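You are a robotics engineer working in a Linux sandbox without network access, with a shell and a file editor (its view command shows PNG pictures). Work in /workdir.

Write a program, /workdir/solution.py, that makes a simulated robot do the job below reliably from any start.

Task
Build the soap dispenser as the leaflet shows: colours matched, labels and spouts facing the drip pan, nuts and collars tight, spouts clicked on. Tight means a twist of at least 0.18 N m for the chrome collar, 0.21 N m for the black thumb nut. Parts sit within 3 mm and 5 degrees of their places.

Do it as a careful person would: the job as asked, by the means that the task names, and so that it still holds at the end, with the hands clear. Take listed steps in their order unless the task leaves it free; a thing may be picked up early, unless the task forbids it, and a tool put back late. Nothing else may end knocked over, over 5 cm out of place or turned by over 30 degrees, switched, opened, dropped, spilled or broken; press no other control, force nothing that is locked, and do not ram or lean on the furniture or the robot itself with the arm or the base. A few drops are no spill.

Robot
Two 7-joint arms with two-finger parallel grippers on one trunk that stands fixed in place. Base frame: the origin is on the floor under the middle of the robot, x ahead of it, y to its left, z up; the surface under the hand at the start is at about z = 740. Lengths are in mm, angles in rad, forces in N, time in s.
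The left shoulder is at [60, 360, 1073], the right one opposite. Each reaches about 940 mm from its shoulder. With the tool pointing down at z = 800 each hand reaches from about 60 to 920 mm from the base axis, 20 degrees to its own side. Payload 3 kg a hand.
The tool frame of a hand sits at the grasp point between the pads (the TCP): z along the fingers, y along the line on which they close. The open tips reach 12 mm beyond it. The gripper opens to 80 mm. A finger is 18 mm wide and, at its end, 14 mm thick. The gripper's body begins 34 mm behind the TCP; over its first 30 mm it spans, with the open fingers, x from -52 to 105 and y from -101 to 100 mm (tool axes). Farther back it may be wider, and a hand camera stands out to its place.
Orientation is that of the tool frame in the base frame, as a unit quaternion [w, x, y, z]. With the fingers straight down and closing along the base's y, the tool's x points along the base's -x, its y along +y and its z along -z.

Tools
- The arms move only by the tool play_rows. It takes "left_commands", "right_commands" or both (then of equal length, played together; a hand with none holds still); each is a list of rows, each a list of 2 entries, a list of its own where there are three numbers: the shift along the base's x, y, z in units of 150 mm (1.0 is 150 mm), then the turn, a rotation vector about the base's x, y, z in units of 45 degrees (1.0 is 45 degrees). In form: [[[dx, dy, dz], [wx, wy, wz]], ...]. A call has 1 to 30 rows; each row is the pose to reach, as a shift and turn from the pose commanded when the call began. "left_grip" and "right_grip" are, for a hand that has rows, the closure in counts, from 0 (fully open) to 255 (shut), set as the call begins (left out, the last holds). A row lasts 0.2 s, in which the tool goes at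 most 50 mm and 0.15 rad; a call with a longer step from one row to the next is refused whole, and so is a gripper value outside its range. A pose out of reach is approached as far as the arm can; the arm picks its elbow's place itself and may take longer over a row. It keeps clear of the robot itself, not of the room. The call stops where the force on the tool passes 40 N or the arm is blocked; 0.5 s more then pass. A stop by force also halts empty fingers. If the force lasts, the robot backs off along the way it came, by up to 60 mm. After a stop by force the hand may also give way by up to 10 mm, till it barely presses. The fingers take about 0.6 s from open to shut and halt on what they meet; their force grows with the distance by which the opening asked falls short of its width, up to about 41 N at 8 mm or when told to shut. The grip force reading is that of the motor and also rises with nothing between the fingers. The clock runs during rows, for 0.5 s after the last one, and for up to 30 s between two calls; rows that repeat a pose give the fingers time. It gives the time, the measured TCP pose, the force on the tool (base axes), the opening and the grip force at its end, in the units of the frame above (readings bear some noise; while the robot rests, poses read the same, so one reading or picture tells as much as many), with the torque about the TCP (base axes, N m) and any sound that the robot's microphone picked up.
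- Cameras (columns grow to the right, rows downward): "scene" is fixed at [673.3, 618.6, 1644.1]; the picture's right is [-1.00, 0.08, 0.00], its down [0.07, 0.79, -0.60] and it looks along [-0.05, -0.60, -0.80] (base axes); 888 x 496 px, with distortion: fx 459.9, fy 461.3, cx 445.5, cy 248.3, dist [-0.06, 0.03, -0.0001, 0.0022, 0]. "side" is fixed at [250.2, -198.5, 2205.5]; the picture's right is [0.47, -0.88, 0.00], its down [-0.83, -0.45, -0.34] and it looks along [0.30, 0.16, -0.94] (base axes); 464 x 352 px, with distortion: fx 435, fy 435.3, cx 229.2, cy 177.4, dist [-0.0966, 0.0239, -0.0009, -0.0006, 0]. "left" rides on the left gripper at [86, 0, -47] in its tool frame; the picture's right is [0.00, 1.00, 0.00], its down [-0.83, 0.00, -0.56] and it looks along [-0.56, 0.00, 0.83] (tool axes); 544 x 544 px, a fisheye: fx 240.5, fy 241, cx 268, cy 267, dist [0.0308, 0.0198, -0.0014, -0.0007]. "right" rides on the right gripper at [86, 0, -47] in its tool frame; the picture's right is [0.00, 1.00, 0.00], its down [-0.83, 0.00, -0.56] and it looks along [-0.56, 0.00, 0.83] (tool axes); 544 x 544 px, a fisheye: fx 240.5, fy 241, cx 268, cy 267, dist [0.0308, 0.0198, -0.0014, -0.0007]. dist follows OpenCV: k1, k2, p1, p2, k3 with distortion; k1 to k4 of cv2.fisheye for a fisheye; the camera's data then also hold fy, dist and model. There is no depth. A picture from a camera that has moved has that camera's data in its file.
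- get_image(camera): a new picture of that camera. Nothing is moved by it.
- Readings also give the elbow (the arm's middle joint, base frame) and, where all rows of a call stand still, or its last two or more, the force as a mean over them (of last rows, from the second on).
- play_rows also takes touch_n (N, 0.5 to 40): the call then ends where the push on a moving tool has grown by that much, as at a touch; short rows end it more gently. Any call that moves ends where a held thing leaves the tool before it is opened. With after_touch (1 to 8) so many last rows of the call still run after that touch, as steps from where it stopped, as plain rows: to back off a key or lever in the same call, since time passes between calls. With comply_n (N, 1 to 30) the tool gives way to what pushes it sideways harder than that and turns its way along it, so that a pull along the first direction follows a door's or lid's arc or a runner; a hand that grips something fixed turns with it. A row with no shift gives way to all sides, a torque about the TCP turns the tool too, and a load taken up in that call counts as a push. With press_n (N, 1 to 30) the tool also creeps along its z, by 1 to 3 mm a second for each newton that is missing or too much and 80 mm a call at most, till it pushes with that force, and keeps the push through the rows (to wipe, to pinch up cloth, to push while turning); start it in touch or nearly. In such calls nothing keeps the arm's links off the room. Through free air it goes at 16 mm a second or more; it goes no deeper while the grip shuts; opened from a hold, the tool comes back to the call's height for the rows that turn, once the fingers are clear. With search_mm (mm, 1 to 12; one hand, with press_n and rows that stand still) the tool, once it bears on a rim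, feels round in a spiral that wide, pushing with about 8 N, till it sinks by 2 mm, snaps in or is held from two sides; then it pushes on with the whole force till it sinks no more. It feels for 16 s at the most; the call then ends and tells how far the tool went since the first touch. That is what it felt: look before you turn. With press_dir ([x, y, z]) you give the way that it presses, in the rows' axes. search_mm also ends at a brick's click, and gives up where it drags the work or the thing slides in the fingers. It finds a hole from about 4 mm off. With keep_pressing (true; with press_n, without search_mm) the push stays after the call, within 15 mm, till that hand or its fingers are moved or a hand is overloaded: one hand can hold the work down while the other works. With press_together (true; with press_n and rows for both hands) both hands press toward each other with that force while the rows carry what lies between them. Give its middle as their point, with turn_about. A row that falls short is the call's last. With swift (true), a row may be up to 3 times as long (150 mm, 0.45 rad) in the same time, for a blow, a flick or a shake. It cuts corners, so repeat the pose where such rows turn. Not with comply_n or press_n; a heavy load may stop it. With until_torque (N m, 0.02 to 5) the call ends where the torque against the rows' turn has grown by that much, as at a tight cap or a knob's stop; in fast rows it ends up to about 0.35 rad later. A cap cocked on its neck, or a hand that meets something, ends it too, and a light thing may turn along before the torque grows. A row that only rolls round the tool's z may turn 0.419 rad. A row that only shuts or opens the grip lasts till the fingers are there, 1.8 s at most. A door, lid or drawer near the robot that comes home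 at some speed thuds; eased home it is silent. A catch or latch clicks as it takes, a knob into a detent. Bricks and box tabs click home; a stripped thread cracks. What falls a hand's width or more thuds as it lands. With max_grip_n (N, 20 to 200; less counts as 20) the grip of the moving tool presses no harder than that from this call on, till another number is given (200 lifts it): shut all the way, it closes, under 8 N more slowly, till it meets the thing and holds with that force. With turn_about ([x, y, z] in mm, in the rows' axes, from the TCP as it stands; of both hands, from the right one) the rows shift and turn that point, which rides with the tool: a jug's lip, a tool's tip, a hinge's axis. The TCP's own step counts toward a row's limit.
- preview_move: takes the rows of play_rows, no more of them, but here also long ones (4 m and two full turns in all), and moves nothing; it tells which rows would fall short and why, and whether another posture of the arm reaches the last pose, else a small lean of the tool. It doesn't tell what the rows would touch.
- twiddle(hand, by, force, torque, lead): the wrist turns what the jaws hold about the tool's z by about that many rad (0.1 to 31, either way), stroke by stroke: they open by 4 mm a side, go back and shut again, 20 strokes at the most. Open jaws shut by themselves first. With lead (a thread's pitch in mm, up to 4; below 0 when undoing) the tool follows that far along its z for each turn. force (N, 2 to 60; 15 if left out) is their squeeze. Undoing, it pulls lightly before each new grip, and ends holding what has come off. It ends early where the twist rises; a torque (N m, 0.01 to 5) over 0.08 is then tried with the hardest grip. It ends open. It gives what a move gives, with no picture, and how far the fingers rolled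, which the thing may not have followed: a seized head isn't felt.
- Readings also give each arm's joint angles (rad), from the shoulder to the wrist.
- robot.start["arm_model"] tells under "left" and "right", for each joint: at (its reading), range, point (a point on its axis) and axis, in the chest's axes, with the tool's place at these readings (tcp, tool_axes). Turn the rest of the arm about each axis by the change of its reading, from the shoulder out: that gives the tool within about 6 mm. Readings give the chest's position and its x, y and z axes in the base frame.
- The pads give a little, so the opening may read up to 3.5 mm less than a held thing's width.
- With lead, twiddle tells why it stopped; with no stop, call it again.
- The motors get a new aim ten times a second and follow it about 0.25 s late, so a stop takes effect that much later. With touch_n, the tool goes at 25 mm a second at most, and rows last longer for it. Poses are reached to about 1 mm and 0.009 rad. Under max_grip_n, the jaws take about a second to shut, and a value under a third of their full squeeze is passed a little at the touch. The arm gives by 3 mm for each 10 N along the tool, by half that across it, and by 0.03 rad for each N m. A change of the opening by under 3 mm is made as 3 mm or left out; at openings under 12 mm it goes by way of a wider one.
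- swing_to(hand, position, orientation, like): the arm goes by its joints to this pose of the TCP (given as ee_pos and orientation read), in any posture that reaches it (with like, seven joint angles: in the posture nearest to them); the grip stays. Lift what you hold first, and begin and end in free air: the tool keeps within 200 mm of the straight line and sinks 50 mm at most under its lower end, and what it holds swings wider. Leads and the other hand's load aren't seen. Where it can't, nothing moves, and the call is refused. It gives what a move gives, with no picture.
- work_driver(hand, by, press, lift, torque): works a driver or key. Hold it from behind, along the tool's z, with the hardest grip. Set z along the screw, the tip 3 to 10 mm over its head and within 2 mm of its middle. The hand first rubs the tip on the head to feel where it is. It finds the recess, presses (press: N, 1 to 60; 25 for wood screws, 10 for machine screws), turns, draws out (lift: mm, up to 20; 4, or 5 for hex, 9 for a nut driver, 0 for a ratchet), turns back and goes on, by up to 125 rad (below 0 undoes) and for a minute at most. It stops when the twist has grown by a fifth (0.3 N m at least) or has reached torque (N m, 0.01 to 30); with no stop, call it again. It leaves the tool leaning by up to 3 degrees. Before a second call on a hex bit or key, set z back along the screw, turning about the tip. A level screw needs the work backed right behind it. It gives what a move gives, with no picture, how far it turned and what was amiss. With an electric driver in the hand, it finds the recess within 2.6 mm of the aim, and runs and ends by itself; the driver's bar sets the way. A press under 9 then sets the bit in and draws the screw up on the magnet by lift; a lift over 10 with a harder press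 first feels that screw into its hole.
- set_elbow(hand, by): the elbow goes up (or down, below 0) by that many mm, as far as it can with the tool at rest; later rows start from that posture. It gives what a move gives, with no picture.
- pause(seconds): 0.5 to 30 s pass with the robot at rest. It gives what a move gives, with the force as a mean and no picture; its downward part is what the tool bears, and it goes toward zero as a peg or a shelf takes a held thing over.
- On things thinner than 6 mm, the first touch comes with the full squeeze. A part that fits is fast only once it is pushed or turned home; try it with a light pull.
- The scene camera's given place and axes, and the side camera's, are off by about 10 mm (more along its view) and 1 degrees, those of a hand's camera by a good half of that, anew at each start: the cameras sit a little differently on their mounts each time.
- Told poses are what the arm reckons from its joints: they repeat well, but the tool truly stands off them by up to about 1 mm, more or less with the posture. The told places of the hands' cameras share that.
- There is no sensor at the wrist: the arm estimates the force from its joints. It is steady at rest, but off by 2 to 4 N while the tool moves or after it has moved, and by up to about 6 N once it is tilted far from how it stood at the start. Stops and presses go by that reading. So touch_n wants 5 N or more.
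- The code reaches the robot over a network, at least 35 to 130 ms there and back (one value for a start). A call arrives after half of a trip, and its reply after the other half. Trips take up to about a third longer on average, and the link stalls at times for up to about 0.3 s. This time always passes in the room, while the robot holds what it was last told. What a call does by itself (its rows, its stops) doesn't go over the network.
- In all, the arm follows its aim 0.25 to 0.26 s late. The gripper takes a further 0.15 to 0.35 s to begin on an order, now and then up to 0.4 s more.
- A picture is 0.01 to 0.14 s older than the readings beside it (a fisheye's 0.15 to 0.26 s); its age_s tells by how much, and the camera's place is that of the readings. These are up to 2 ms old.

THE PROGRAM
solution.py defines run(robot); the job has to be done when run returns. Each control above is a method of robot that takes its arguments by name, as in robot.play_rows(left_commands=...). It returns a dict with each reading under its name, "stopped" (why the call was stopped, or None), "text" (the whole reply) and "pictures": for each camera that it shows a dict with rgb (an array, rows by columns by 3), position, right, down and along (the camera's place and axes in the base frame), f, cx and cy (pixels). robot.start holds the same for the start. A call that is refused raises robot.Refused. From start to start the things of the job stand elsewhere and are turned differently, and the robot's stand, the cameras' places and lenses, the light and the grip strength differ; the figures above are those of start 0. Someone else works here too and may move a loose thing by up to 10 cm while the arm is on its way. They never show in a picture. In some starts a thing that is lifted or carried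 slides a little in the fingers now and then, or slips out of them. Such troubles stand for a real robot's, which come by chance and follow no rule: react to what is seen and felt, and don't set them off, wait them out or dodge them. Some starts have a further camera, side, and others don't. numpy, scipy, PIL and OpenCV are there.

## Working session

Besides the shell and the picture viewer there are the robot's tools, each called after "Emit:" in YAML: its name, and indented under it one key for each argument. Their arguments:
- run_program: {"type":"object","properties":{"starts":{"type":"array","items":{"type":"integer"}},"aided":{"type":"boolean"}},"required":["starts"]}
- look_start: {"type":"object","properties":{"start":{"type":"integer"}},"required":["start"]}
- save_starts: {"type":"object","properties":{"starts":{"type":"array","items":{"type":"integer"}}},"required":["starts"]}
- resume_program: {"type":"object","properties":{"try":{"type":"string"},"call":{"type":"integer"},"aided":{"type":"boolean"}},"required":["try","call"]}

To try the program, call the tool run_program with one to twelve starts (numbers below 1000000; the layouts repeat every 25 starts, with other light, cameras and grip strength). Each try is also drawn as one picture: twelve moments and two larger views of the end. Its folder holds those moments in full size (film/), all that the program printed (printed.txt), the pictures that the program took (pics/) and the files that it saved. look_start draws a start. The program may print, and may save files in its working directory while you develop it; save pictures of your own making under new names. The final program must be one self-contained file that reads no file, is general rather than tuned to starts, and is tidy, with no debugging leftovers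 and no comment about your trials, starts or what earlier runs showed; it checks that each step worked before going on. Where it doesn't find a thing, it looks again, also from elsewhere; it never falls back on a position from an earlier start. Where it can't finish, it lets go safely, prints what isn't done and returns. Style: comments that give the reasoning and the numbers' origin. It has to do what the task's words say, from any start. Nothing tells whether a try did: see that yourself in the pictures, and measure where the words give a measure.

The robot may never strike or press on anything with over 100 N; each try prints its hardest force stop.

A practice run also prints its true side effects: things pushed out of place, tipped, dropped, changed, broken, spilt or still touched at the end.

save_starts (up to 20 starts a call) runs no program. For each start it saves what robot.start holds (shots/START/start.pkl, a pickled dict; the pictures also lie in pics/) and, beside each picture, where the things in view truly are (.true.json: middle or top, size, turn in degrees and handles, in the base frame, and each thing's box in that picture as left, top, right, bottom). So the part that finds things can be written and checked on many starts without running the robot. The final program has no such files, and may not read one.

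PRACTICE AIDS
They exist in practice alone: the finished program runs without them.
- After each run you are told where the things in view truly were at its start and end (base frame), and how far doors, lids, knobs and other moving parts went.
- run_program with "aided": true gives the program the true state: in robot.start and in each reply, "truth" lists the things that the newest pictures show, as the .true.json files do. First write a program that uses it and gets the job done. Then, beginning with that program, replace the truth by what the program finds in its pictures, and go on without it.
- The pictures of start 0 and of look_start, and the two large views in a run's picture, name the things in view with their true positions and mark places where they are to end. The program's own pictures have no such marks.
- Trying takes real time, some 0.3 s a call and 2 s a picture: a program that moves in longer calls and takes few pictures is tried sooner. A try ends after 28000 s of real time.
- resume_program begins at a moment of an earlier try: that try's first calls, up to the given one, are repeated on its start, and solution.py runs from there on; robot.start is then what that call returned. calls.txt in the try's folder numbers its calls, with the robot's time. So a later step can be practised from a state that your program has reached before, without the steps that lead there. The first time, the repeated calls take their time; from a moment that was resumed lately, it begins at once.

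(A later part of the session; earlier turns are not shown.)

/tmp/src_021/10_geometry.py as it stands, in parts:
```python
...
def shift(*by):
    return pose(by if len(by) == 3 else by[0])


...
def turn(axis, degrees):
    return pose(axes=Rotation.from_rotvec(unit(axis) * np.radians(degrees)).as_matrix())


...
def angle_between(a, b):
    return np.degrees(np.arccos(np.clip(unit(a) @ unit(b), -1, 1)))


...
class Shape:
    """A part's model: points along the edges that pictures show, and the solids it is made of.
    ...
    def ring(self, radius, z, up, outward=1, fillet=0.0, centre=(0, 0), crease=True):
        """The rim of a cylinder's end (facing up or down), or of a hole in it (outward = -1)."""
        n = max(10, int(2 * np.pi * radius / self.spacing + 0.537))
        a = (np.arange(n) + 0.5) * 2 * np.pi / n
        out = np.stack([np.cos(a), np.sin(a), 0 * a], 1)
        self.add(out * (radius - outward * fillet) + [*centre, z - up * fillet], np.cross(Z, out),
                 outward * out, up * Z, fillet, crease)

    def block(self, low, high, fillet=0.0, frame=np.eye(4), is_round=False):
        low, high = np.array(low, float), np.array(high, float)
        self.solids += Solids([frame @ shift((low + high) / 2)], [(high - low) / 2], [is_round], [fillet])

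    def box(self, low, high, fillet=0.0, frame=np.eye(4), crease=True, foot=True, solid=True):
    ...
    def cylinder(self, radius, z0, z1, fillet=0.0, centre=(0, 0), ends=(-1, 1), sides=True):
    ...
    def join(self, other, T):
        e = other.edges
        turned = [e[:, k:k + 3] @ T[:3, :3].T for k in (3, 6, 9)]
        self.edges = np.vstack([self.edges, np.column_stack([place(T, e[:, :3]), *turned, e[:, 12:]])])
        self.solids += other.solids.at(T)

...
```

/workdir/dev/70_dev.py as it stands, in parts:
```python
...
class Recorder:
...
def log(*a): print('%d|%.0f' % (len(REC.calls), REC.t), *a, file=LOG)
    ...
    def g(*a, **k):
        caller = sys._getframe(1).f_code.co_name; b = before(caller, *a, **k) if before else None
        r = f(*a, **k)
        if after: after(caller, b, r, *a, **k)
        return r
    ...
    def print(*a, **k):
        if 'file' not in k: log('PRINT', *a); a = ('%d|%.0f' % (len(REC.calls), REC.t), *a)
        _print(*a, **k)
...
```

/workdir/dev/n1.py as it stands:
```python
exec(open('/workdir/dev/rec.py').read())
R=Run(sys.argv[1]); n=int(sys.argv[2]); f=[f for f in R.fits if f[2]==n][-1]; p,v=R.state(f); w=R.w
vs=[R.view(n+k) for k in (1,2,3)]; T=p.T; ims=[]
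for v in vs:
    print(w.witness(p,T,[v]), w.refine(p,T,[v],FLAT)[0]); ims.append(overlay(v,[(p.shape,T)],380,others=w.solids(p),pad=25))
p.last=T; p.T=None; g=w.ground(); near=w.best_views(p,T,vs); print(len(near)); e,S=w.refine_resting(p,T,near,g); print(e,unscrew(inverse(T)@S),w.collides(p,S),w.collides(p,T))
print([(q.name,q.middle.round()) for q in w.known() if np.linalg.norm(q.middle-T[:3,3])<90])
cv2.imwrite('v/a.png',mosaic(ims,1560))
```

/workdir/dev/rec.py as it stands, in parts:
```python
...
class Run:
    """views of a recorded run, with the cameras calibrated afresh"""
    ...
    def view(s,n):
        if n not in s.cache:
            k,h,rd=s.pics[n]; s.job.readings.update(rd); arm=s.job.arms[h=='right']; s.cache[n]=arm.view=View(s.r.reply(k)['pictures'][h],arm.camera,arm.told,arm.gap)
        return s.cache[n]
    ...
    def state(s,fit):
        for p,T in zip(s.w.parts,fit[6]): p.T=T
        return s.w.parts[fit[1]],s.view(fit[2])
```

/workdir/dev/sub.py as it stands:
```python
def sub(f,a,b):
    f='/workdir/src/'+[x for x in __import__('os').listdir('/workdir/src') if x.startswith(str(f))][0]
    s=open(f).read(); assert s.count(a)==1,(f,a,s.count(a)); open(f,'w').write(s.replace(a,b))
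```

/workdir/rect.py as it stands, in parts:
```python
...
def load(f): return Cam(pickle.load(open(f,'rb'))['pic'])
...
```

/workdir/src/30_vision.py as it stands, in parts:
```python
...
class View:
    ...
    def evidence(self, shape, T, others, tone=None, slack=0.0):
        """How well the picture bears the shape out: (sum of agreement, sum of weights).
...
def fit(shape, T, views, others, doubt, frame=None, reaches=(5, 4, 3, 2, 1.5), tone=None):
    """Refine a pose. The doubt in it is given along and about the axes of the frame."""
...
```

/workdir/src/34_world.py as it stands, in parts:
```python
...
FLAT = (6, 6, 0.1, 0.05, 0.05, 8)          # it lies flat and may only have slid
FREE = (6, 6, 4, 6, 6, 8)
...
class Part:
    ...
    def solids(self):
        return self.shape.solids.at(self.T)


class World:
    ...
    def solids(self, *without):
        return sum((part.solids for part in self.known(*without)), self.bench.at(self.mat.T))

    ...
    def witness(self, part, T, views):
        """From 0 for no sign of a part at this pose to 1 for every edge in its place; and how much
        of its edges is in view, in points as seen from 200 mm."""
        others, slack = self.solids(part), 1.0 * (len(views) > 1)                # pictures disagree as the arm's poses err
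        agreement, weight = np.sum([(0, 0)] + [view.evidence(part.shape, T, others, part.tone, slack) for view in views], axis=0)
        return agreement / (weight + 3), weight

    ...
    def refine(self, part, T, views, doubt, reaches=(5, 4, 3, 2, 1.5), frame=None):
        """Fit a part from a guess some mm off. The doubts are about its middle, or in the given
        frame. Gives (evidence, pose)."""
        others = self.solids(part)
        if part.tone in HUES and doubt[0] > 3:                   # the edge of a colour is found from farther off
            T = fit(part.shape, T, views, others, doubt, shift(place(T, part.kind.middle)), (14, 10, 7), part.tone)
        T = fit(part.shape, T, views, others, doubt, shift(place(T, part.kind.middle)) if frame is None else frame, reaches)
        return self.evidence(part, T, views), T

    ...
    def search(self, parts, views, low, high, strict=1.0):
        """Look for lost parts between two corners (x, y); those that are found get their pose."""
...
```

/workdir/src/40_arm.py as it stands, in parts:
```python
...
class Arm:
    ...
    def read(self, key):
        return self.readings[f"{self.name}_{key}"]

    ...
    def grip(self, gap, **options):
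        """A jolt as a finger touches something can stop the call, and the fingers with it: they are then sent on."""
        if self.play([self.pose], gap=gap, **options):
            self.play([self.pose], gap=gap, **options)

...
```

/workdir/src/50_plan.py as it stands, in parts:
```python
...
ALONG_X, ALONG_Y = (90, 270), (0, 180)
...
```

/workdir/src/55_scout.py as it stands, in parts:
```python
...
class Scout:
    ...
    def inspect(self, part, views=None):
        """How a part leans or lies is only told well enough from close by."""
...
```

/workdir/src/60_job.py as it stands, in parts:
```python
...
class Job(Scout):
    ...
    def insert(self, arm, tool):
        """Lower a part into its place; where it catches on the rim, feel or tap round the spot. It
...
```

View /workdir/v/a.png

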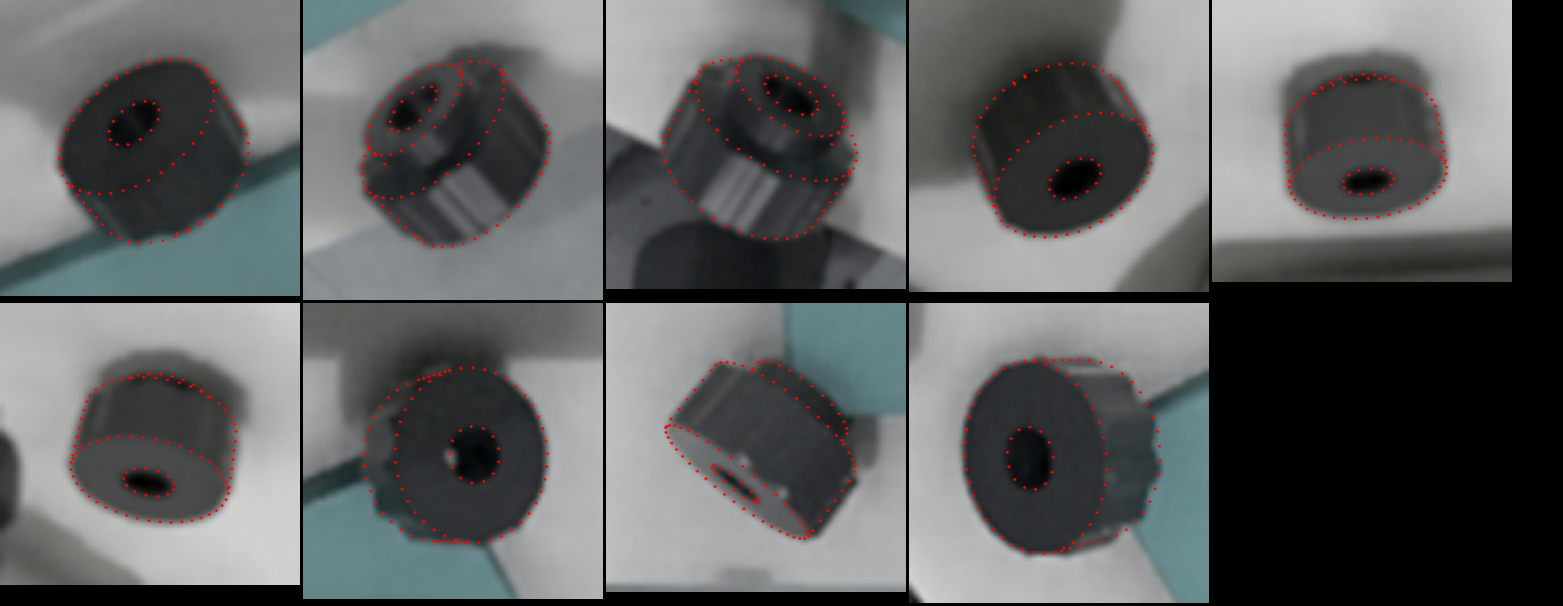

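```bash
cd /workdir && cat > /tmp/e4.py <<'EOF'
import sys; sys.path.insert(0,'dev')
from sub import sub
sub(20, '''    s.cylinder(8, 0, 4, ends=(-1,))
    s.cylinder(13.5, 4, 14.5, 0.5)
    s.ring(4, 14.5, 1, -1)
    s.ring(4, 0, -1, -1)
''','''    s.cylinder(8.7, 0, 4, ends=(-1,))
    s.cylinder(13.1, 4, 16.2, 0.5)
    s.ring(4.2, 16.2, 1, -1)
    s.ring(4.2, 0, -1, -1)
''')
sub(50, '''    "nut": [grip((0, 0, 9), 6, 27, (0,), 49, fine=21), grip((0, 0, 9), 7, 27, ALONG_X, 42, rest=1, fine=-1),
            grip((0, 0, 9), 4.5, 27, (0,), 42, rest=2, fine=-1)],''','''    "nut": [grip((0, 0, 10), 7, 27, (0,), 49, fine=21), grip((0, 0, 10), 7, 27, ALONG_X, 42, rest=1, fine=-1),
            grip((0, 0, 10), 5, 27, (0,), 42, rest=2, fine=-1)],''')
EOF
python /tmp/e4.py; cat > dev/n5.py <<'EOF'
import re; exec(open('/workdir/dev/rec.py').read())
kind=sys.argv[1]; cases=[]
for f in sorted(glob.glob('runs/02[01]_*/log.txt')):
    L=open(f).read().split('\n'); R=None
    for i,l in enumerate(L):
        if 'SEARCH inspect' in l and 'INSPECT' in ''.join(L[i-14:i]) and l.split()[4].endswith(kind) and 'None' not in l and sum('travel' in x for x in L[i-5:i])>=3 and len(cases)<14:
            R=R or Run(f.split('/')[1]); w=R.w; call=int(l.split('|')[0]); pics=[n for n,q in enumerate(R.pics) if q[0]<call][-3:]
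            m=np.array(l.split()[5].split(','),float); R.state([g for g in R.fits if g[2]<pics[0]][-1]); vs=[R.view(n) for n in pics]; nm=l.split()[4]
            c=[p for p in w.parts if p.kind.name==kind and (len(nm)==len(kind) or p.tone[0]==nm[0])]; p=min(c,key=lambda p:1e3 if p.T is None else np.linalg.norm(p.middle-m))
            p.last,p.T=p.T,None; w.search([p],vs,m[:2]-70,m[:2]+70,.7)
            if p.T is not None: cases.append((vs,p.T,p.tone,w.solids(p)))
pickle.dump(cases,open(f'/tmp/cases_{kind}.pkl','wb')); print(len(cases),[round(angle_between(c[1][:3,2],Z)) for c in cases])
EOF
(python dev/n5.py spout & python dev/n5.py collar; wait)
cat > dev/n6.py <<'EOF'
exec(open('/workdir/dev/rec.py').read())
kind=sys.argv[1]; cases=pickle.load(open(f'/tmp/cases_{kind}.pkl','rb'))
def spout(r=11.5,h=23.2,f=1,hole=4.5,L=57.5,w=3.8,t=3.3,z=19.2,a=4.2):
    s=Shape(2); s.cylinder(r,0,h,f); s.ring(hole,0,-1,-1); s.box((-L,-w,-t),(-10,w,t),.7,shift(0,0,z)@turn(Y,-a),crease=False); return s
def collar(r=16,h=18,hole=7.6):
    s=Shape(2); s.block((-17,-17,0),(17,17,17),1,is_round=True); s.ring(r,h,1); s.ring(hole,h,1,-1); return s
shape=globals()[kind]; import inspect; best={k:v.default for k,v in inspect.signature(shape).parameters.items()}
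def score(**k):
    s=shape(**k); out=[]
    for vs,T,tone,o in cases:
        T=fit(s,T,vs,o,FLAT if T[2,2]>.995 else FREE,reaches=(4,3,2,1.5)); a,b=np.sum([v.evidence(s,T,o,tone) for v in vs],0); out.append(a/b)
    return np.round(out,2),round(np.mean(out),3)
print(score(**best))
for k in best:
    res={round(best[k]+d,1):score(**dict(best,**{k:best[k]+d})) for d in (-1,-.5,0,.5,1)}; best[k]=max(res,key=lambda v:res[v][1]); print(k,{float(v):float(r[1]) for v,r in res.items()})
print(best,score(**best))
EOF
(python dev/n6.py spout > /tmp/o1 & python dev/n6.py collar > /tmp/o2; wait); cat /tmp/o1 /tmp/o2
```

```text
4 [24, 0, 22, 21]
14 [0, 90, 0, 90, 90, 90, 90, 90, 90, 90, 0, 90, 0, 90]
(array([0.76, 0.72, 0.78, 0.73, 0.75, 0.71, 0.75, 0.68, 0.71, 0.73, 0.77, 0.78, 0.78, 0.81]), np.float64(0.748))
r {10.5: 0.721, 11.0: 0.758, 11.5: 0.748, 12.0: 0.719, 12.5: 0.644}
h {22.2: 0.695, 22.7: 0.725, 23.2: 0.758, 23.7: 0.766, 24.2: 0.758}
f {0.0: 0.753, 0.5: 0.764, 1.0: 0.766, 1.5: 0.761, 2.0: 0.75}
hole {3.5: 0.761, 4.0: 0.763, 4.5: 0.766, 5.0: 0.769, 5.5: 0.769}
L {56.5: 0.766, 57.0: 0.769, 57.5: 0.769, 58.0: 0.764, 58.5: 0.759}
w {2.8: 0.699, 3.3: 0.742, 3.8: 0.769, 4.3: 0.763, 4.8: 0.725}
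t {2.3: 0.713, 2.8: 0.736, 3.3: 0.769, 3.8: 0.77, 4.3: 0.728}
z {18.2: 0.756, 18.7: 0.766, 19.2: 0.77, 19.7: 0.77, 20.2: 0.752}
a {3.2: 0.767, 3.7: 0.768, 4.2: 0.77, 4.7: 0.77, 5.2: 0.768}
{'r': 11.0, 'h': 23.7, 'f': 1, 'hole': 5.0, 'L': 57.0, 'w': 3.8, 't': 3.8, 'z': 19.2, 'a': 4.2} (array([0.75, 0.76, 0.77, 0.72, 0.77, 0.78, 0.78, 0.77, 0.78, 0.79, 0.78, 0.77, 0.77, 0.81]), np.float64(0.77))
(array([0.71, 0.7 , 0.66, 0.68]), np.float64(0.685))
r {15.0: 0.662, 15.5: 0.703, 16.0: 0.685, 16.5: 0.657, 17.0: 0.631}
h {17.0: 0.672, 17.5: 0.688, 18.0: 0.703, 18.5: 0.71, 19.0: 0.711}
hole {6.6: 0.612, 7.1: 0.693, 7.6: 0.711, 8.1: 0.717, 8.6: 0.684}
{'r': 15.5, 'h': 19, 'hole': 8.1} (array([0.69, 0.75, 0.67, 0.75]), np.float64(0.717))
```

```bash
cd /workdir && cp /tmp/src_021/30_vision.py src/30_vision.py && python - <<'EOF'
import sys; sys.path.insert(0,'dev')
from sub import sub
sub(34, '''        others, slack = self.solids(part), 1.0 * (len(views) > 1)                # pictures disagree as the arm's poses err
        agreement, weight = np.sum([(0, 0)] + [view.evidence(part.shape, T, others, part.tone, slack) for view in views], axis=0)
''','''        others = self.solids(part)
        agreement, weight = np.sum([(0, 0)] + [view.evidence(part.shape, T, others, part.tone) for view in views], axis=0)
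''')
EOF
diff /tmp/src_021/30_vision.py src/30_vision.py; python dev/n1.py 021_start15 100 | tail -2; bash mk.sh; python dev/fake.py 22; rm -rf /tmp/src_022; cp -r src /tmp/src_022; cat dev/p9.py dev/p10.py dev/75_exp.py | cut -c1-330; df -h /workdir | tail -1
```

```text
0.3943511218741201 [ 0.8  -0.15  0.04  0.   -0.    0.  ] False False
[('collar', array([747., 114., 756.]))]
2492 solution.py
22 t 1059 calls 513 cpu 48 (6.3, 502, ['fit_in', 'advance']) barL* flaL* nutR* spoR*
# share of fallen poses that a hand can take: python dev/p9.py kind [n]
import sys; ARG=sys.argv[1:]; sys.argv=sys.argv[:1]
exec(open('/workdir/dev/p1.py').read())
ORDER=['pan','grid','tile','flask','bar','nut','pump','collar','spout']
def stage(w,name,k):
    B=w.base; n=ORDER.index(name)
    seats={'pan':[(w.pan,(-70,0,0))],'grid':[(w.grid,(-70,0,4))],'tile':[(p,(-35,p.y,0)) for p in w.tiles],'flask':[(p,(0,p.y,0)) for p in w.flasks],'bar':[(w.bar,(0,0,90.5))],
      'nut':[(p,(0,y,95.5)) for p,y in zip(w.nuts,(130,-130))],'pump':[(p,(0,f.y,111)) for p,f in zip(w.pumps,w.flasks)],'collar':[(p,(0,f.y,99)) for p,f in zip(w.collars,w.flasks)],'spout':[(p,(0,p.y,131)) for p in w.spouts]}
    for q in ORDER[:n]:
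        for p,o in seats[q]: p.T=B.T@shift(o); p.placed=True
    k%=len(seats[name])
    for p,o in seats[name][:k]: p.T=B.T@shift(o); p.placed=True
    B.placed=True
    for p in w.loose(): p.T=None       # loose neighbours can be set aside
    return seats[name][k][0],B.T@shift(seats[name][k][1])
def samples(name,N,seed=0):
    rng=np.random.default_rng(seed); out=0
    while out<N:
        i=rng.integers(25); w,P=setup(i); P.grasps=G; p,goal=stage(w,name,rng.integers(3)); rel=w.relief(p)
        for _ in range(6):
            rests=[r for r in p.kind.unheld if r[2,2]<.9 or name!='flask']
            x,y=rng.uniform(620,880),w.base.T[1,3]+rng.uniform(-300,300); rest=rests[rng.integers(len(rests))]
            T=shift(x,y,748)@turn(Z,rng.uniform(0,360))@shift(-place(rest,p.kind.middle)*[1,1,0])@rest
            skin=place(T,p.kind.skin); h=rel.at(skin).max()
            if h>790: continue
            T=settle(p.kind,raised(T,h-748),rel.at); p.T=T
            if w.collides(p,T) or angle_between(p.kind.nearest_rest(T)[2,:3],T[2,:3])>35: continue
            out+=1; yield w,P,p,goal
            p.T=None
if __name__=='__main__':
    name=ARG[0]; bad=[]; N=0; t0=time.time()
    for w,P,p,goal in samples(name,int(ARG[1])):
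        N+=1; c=P.take(p,w.relief(p))[1].min()
        if np.isinf(c): bad.append('%.0f,%.0f,%.0f y0%.0f h%.0f t%.0f'%(p.middle[0],p.middle[1]-w.base.T[1,3],p.middle[2],w.base.T[1,3],heading(p.T[:3,2]),angle_between(p.T[:3,2],Z)))
    print(name,len(G[KINDS[name]].T),'grasps; no take',len(bad),'of',N,'%.0fs'%(time.time()-t0)); print(' | '.join(sorted(bad)))
import sys; A0=sys.argv[1:]; sys.argv=sys.argv[:1]
exec(open('/workdir/dev/p9.py').read().split("if __name__")[0].replace("exec(open('/workdir/dev/p1.py').read())","exec(open('/workdir/dev/p1.py').read().split('if __name__')[0])"))
kind=KINDS['flask']; base=list(GRIPS['flask'])
S=[(w,P,p,p.T) for w,P,p,goal in samples('flask',200) if np.isinf(P.take(p,w.relief(p))[1].min())]
print(len(S))
C=dict(cost=3,fine=-1)
opts={'neck126':[grip((0,0,102),9,24,range(0,360,15),147,(12,),**C)],
 'yaw15':[grip((0,0,z),9,48,range(0,360,90),147,(22,),yaws=(-15,15),**C) for z in (75,45,15)],
 'roll15':[grip((0,0,z),9,48,range(0,360,90),147,(22,),rolls=(-15,15),**C) for z in (75,45,15)],
 'plain':[grip((0,0,z),9,48,range(0,360,90),147,(10,),aside=(-10,0,10),**C) for z in (80,45,12)],
 'lying':[grip((0,14,z),6,48,ALONG_Y+ALONG_X,63,(12,),rest=1,**C) for z in (78,45,12)],
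 'lyingroll':[grip((0,14,z),6,48,(0,90,180,270),63,(24,),rest=1,rolls=(-15,0,15),yaws=(-15,0,15),**C) for z in (78,45,12)],
 'lyingroll2':[grip((0,14,z),6,48,(0,90,180,270),63,(30,),rest=1,rolls=(-22,0,22),yaws=(-22,0,22),**C) for z in (72,45,18)],
 'lyingroll3':[grip((0,14,z),6,48,(0,90,180,270),63,(30,),rest=1,rolls=(-30,-15,0,15,30),yaws=(-30,-15,0,15,30),**C) for z in (72,45,18)],
 'necktop':[grip((0,0,102),4,24,(0,90,180,270),63,(16,),rest=1,rolls=(-30,-15,0,15,30),yaws=(-30,-15,0,15,30),**C)],
 }
for n,g in opts.items():
    GRIPS['flask']=g; t=time.time(); gg=Grasps(kind)
    if 'lying' in n or n=='necktop': gg.spins=kind.likes
    ok=''
    for w,P,p,T in S:
        p.T=T; P.grasps={kind:gg}; ok+='+' if np.isfinite(P.take(p,w.relief(p))[1].min()) else '.'
    print('%-10s %5d %s %d %.0fs'%(n,len(gg.T),ok,ok.count('+'),time.time()-t),flush=True)

# ---- experiments
KEYS = {581.1: 0, 467.4: 1, 490.9: 2, 548.8: 3, 600.2: 4, 527.4: 5, 588.0: 6, 602.7: 7, 528.1: 8, 563.7: 9, 517.1: 10, 521.8: 11, 634.8: 12, 627.7: 13, 581.8: 14, 508.7: 15, 543.7: 16, 575.4: 17, 559.2: 18, 567.3: 19, 530.0: 20, 564.2: 21, 530.5: 22, 576.2: 23, 523.4: 24}
_build, _steps, _take = Job.build, Job.steps, Planner.take
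def only(test): Job.steps = lambda j: [p for p in _steps(j) if test(p)]
def tr(p):
    t = [t for t in REC.truth if p.kind.name in t['name'] and (p.tone not in POCKETS or p.tone in t['name'])]
    return 'truth ' + (f1(t[0]['centre']) + ' ' + str({k: v for k, v in t[0].items() if k not in ('centre', 'name', 'box', 'boxes')})[:130] if t else '-')
LEANS = [0, 90]
def take(P, part, relief):
    g, cost, start = _take(P, part, relief)
    if part.kind.name == 'spout' and part.T[2, 2] < .75:
        lean = np.degrees(np.arccos(np.clip(-(start @ g.T)[..., 2, 2], -1, 1)))
        cost = np.where((g.width > 60) & ((lean < LEANS[0]) | (lean > LEANS[1])), np.inf, cost)
    return g, cost, start
def lay(j, part, r, rng):
    P, w, kind = j.planner, j.world, part.kind
    relief = w.relief(part); grasps, take, start = _take(P, part, relief); best = (np.inf,)
    for T, crowded in P.spots(part, kind.rests[r], relief, ()):
        for tip in (0, -12, 12, -24, 24, -34, 34):
            cost, at = P.ways(grasps, np.array([P.tipped(kind, grasps, T, tip)]), HOVER, relief, np.isfinite(take), True)
            total = take + cost + crowded + 2 * rng.random(); a, g = np.unravel_index(total.argmin(), total.shape)
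            if total[a, g] < best[0]: best = total[a, g], types.SimpleNamespace(arm=j.arms[a], start=start[a, g], grasp=grasps.T[g], width=grasps.width[g], opening=grasps.opening[g], to=at[a, g], final=False)
    if len(best) == 1: log('LAY none'); return j.advance(part, (), [part.middle])
    move = best[1]
    if j.approach(part, move): j.pick(part, move); j.set_down(move.arm, move.to)
def lying(j, n):
    w, rng = j.world, np.random.default_rng(n); Planner.take = take
    GRIPS['spout'] += [grip((-22.9, y, 15), 3.2, 69.3, ALONG_X, 49, (10.7,), rest=rest, fine=-1, inward=5.5, cost=.01) for rest, y in ((1, -4.8), (2, 4.8))]
    j.begin(); w.base.placed = True; j.steps()
    part = min(w.spouts, key=lambda p: j.effort(p)); k = n; j.bring(part, away=[part.middle])
    def a_pick(c, b, r, j, p, m): log('EXP picked', 'gap %.1f' % m.arm.gap)
    def b_pick(c, j, p, m): log('EXP pick from t%.0f w%.0f lean %.0f cam %s > lean %.0f t%.0f' % (angle_between(p.T[:3, 2], Z), m.width, angle_between((m.start @ m.grasp)[:3, 2], -Z), 'low' if (m.start @ m.grasp)[2, 0] < 0 else 'high', angle_between((m.to @ m.grasp)[:3, 2], -Z), angle_between(m.to[:3, 2], Z)))
    wrap_(Job, 'pick', a_pick, b_pick)
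    while REC.t < LIMIT - 100:
        try:
            j.find(part); j.inspect(part); log('EXP state t%.0f' % angle_between(part.T[:3, 2], Z), f1(part.middle), tr(part))
            if part.upright:
                k += 1; LEANS[:] = ((0, 24), (24, 32), (0, 24), (38, 90))[k % 4]; part.misses = []; lay(j, part, 1 + k // 4 % 2, rng)
            elif k % 5 == 0 and abs(part.T[2, 2]) < .3: k += 1; lay(j, part, 3, rng)
            else:
                if not j.planner.plan(part, part.seat, True): log('EXP no plan', LEANS); LEANS[:] = 0, 90
                j.advance(part, (), ())
        except (Trouble, j.robot.Refused) as t: log('EXP trouble', t); j.let_go()
def snapped(j, n):
    w = j.world; f = w.flasks[1]; only(lambda p: p is f or p.host is f); _build(j)
    part = w.spouts[1]; aim = tool_at(place(part.seat, (0, 0, 14))); arm = max(j.arms, key=lambda arm: arm.posture(aim)[0])
    j.look(arm, raised(aim, 50), 40); log('EXP before', tr(part))
    for deg in (10, -20, 6):
        j.lower(arm, aim, 1.5); arm.width = 23.5; arm.grip(0, max_grip_n=30); s = arm.roll(deg, 2, 0, until_torque=.15)
        log('EXP rolled', deg, s, arm.read('ft_torque'), heading((arm.pose @ inverse(aim))[:3, 0])); arm.grip(40); arm.line(raised(aim, 50), DESCENT, rest=2); v = j.look(arm)
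        e, T = w.refine_swivelled(part, part.seat, [v], SNUG); log('EXP after e%.2f yaw %.1f' % (e, heading(T[:3, 0])), tr(part), tr(f))
    for spare in (8, 4, 3, 2, 1, 0, -1, -2):
        arm = j.arms[1]; T = arm.drawn_in(tool_at((1100, w.mat.T[1, 3] - 36, 960), 0, leaning(28, 0)), spare); T = arm.drawn_in(T, spare)
        if spare == 8: j.look(arm, T)
        else: s = arm.play([T] * 2); log('EXP reach', spare, '%.1f' % arm.posture(T)[0], f1(arm.pose[:3, 3] - T[:3, 3]), '%.1f' % apart(T, arm.pose)[1], arm.read('joint angles'), s)
def build(j):
    global LIMIT
    n = KEYS[j.robot.start['left_ee_pos'][0]]
    if n in (1, 2, 3, 4, 5, 6, 19, 20): LIMIT = 1300; return lying(j, n)
    if n in (16, 17): return snapped(j, n)
    if n in (10, 13): GRIPS['bar'] = [g for g in GRIPS['bar'] if g.width != 46]; only(lambda p: p.kind.name == 'bar')
    _build(j)
Job.build = build
/dev/vda        252G  7.0G   75G   9% /
```

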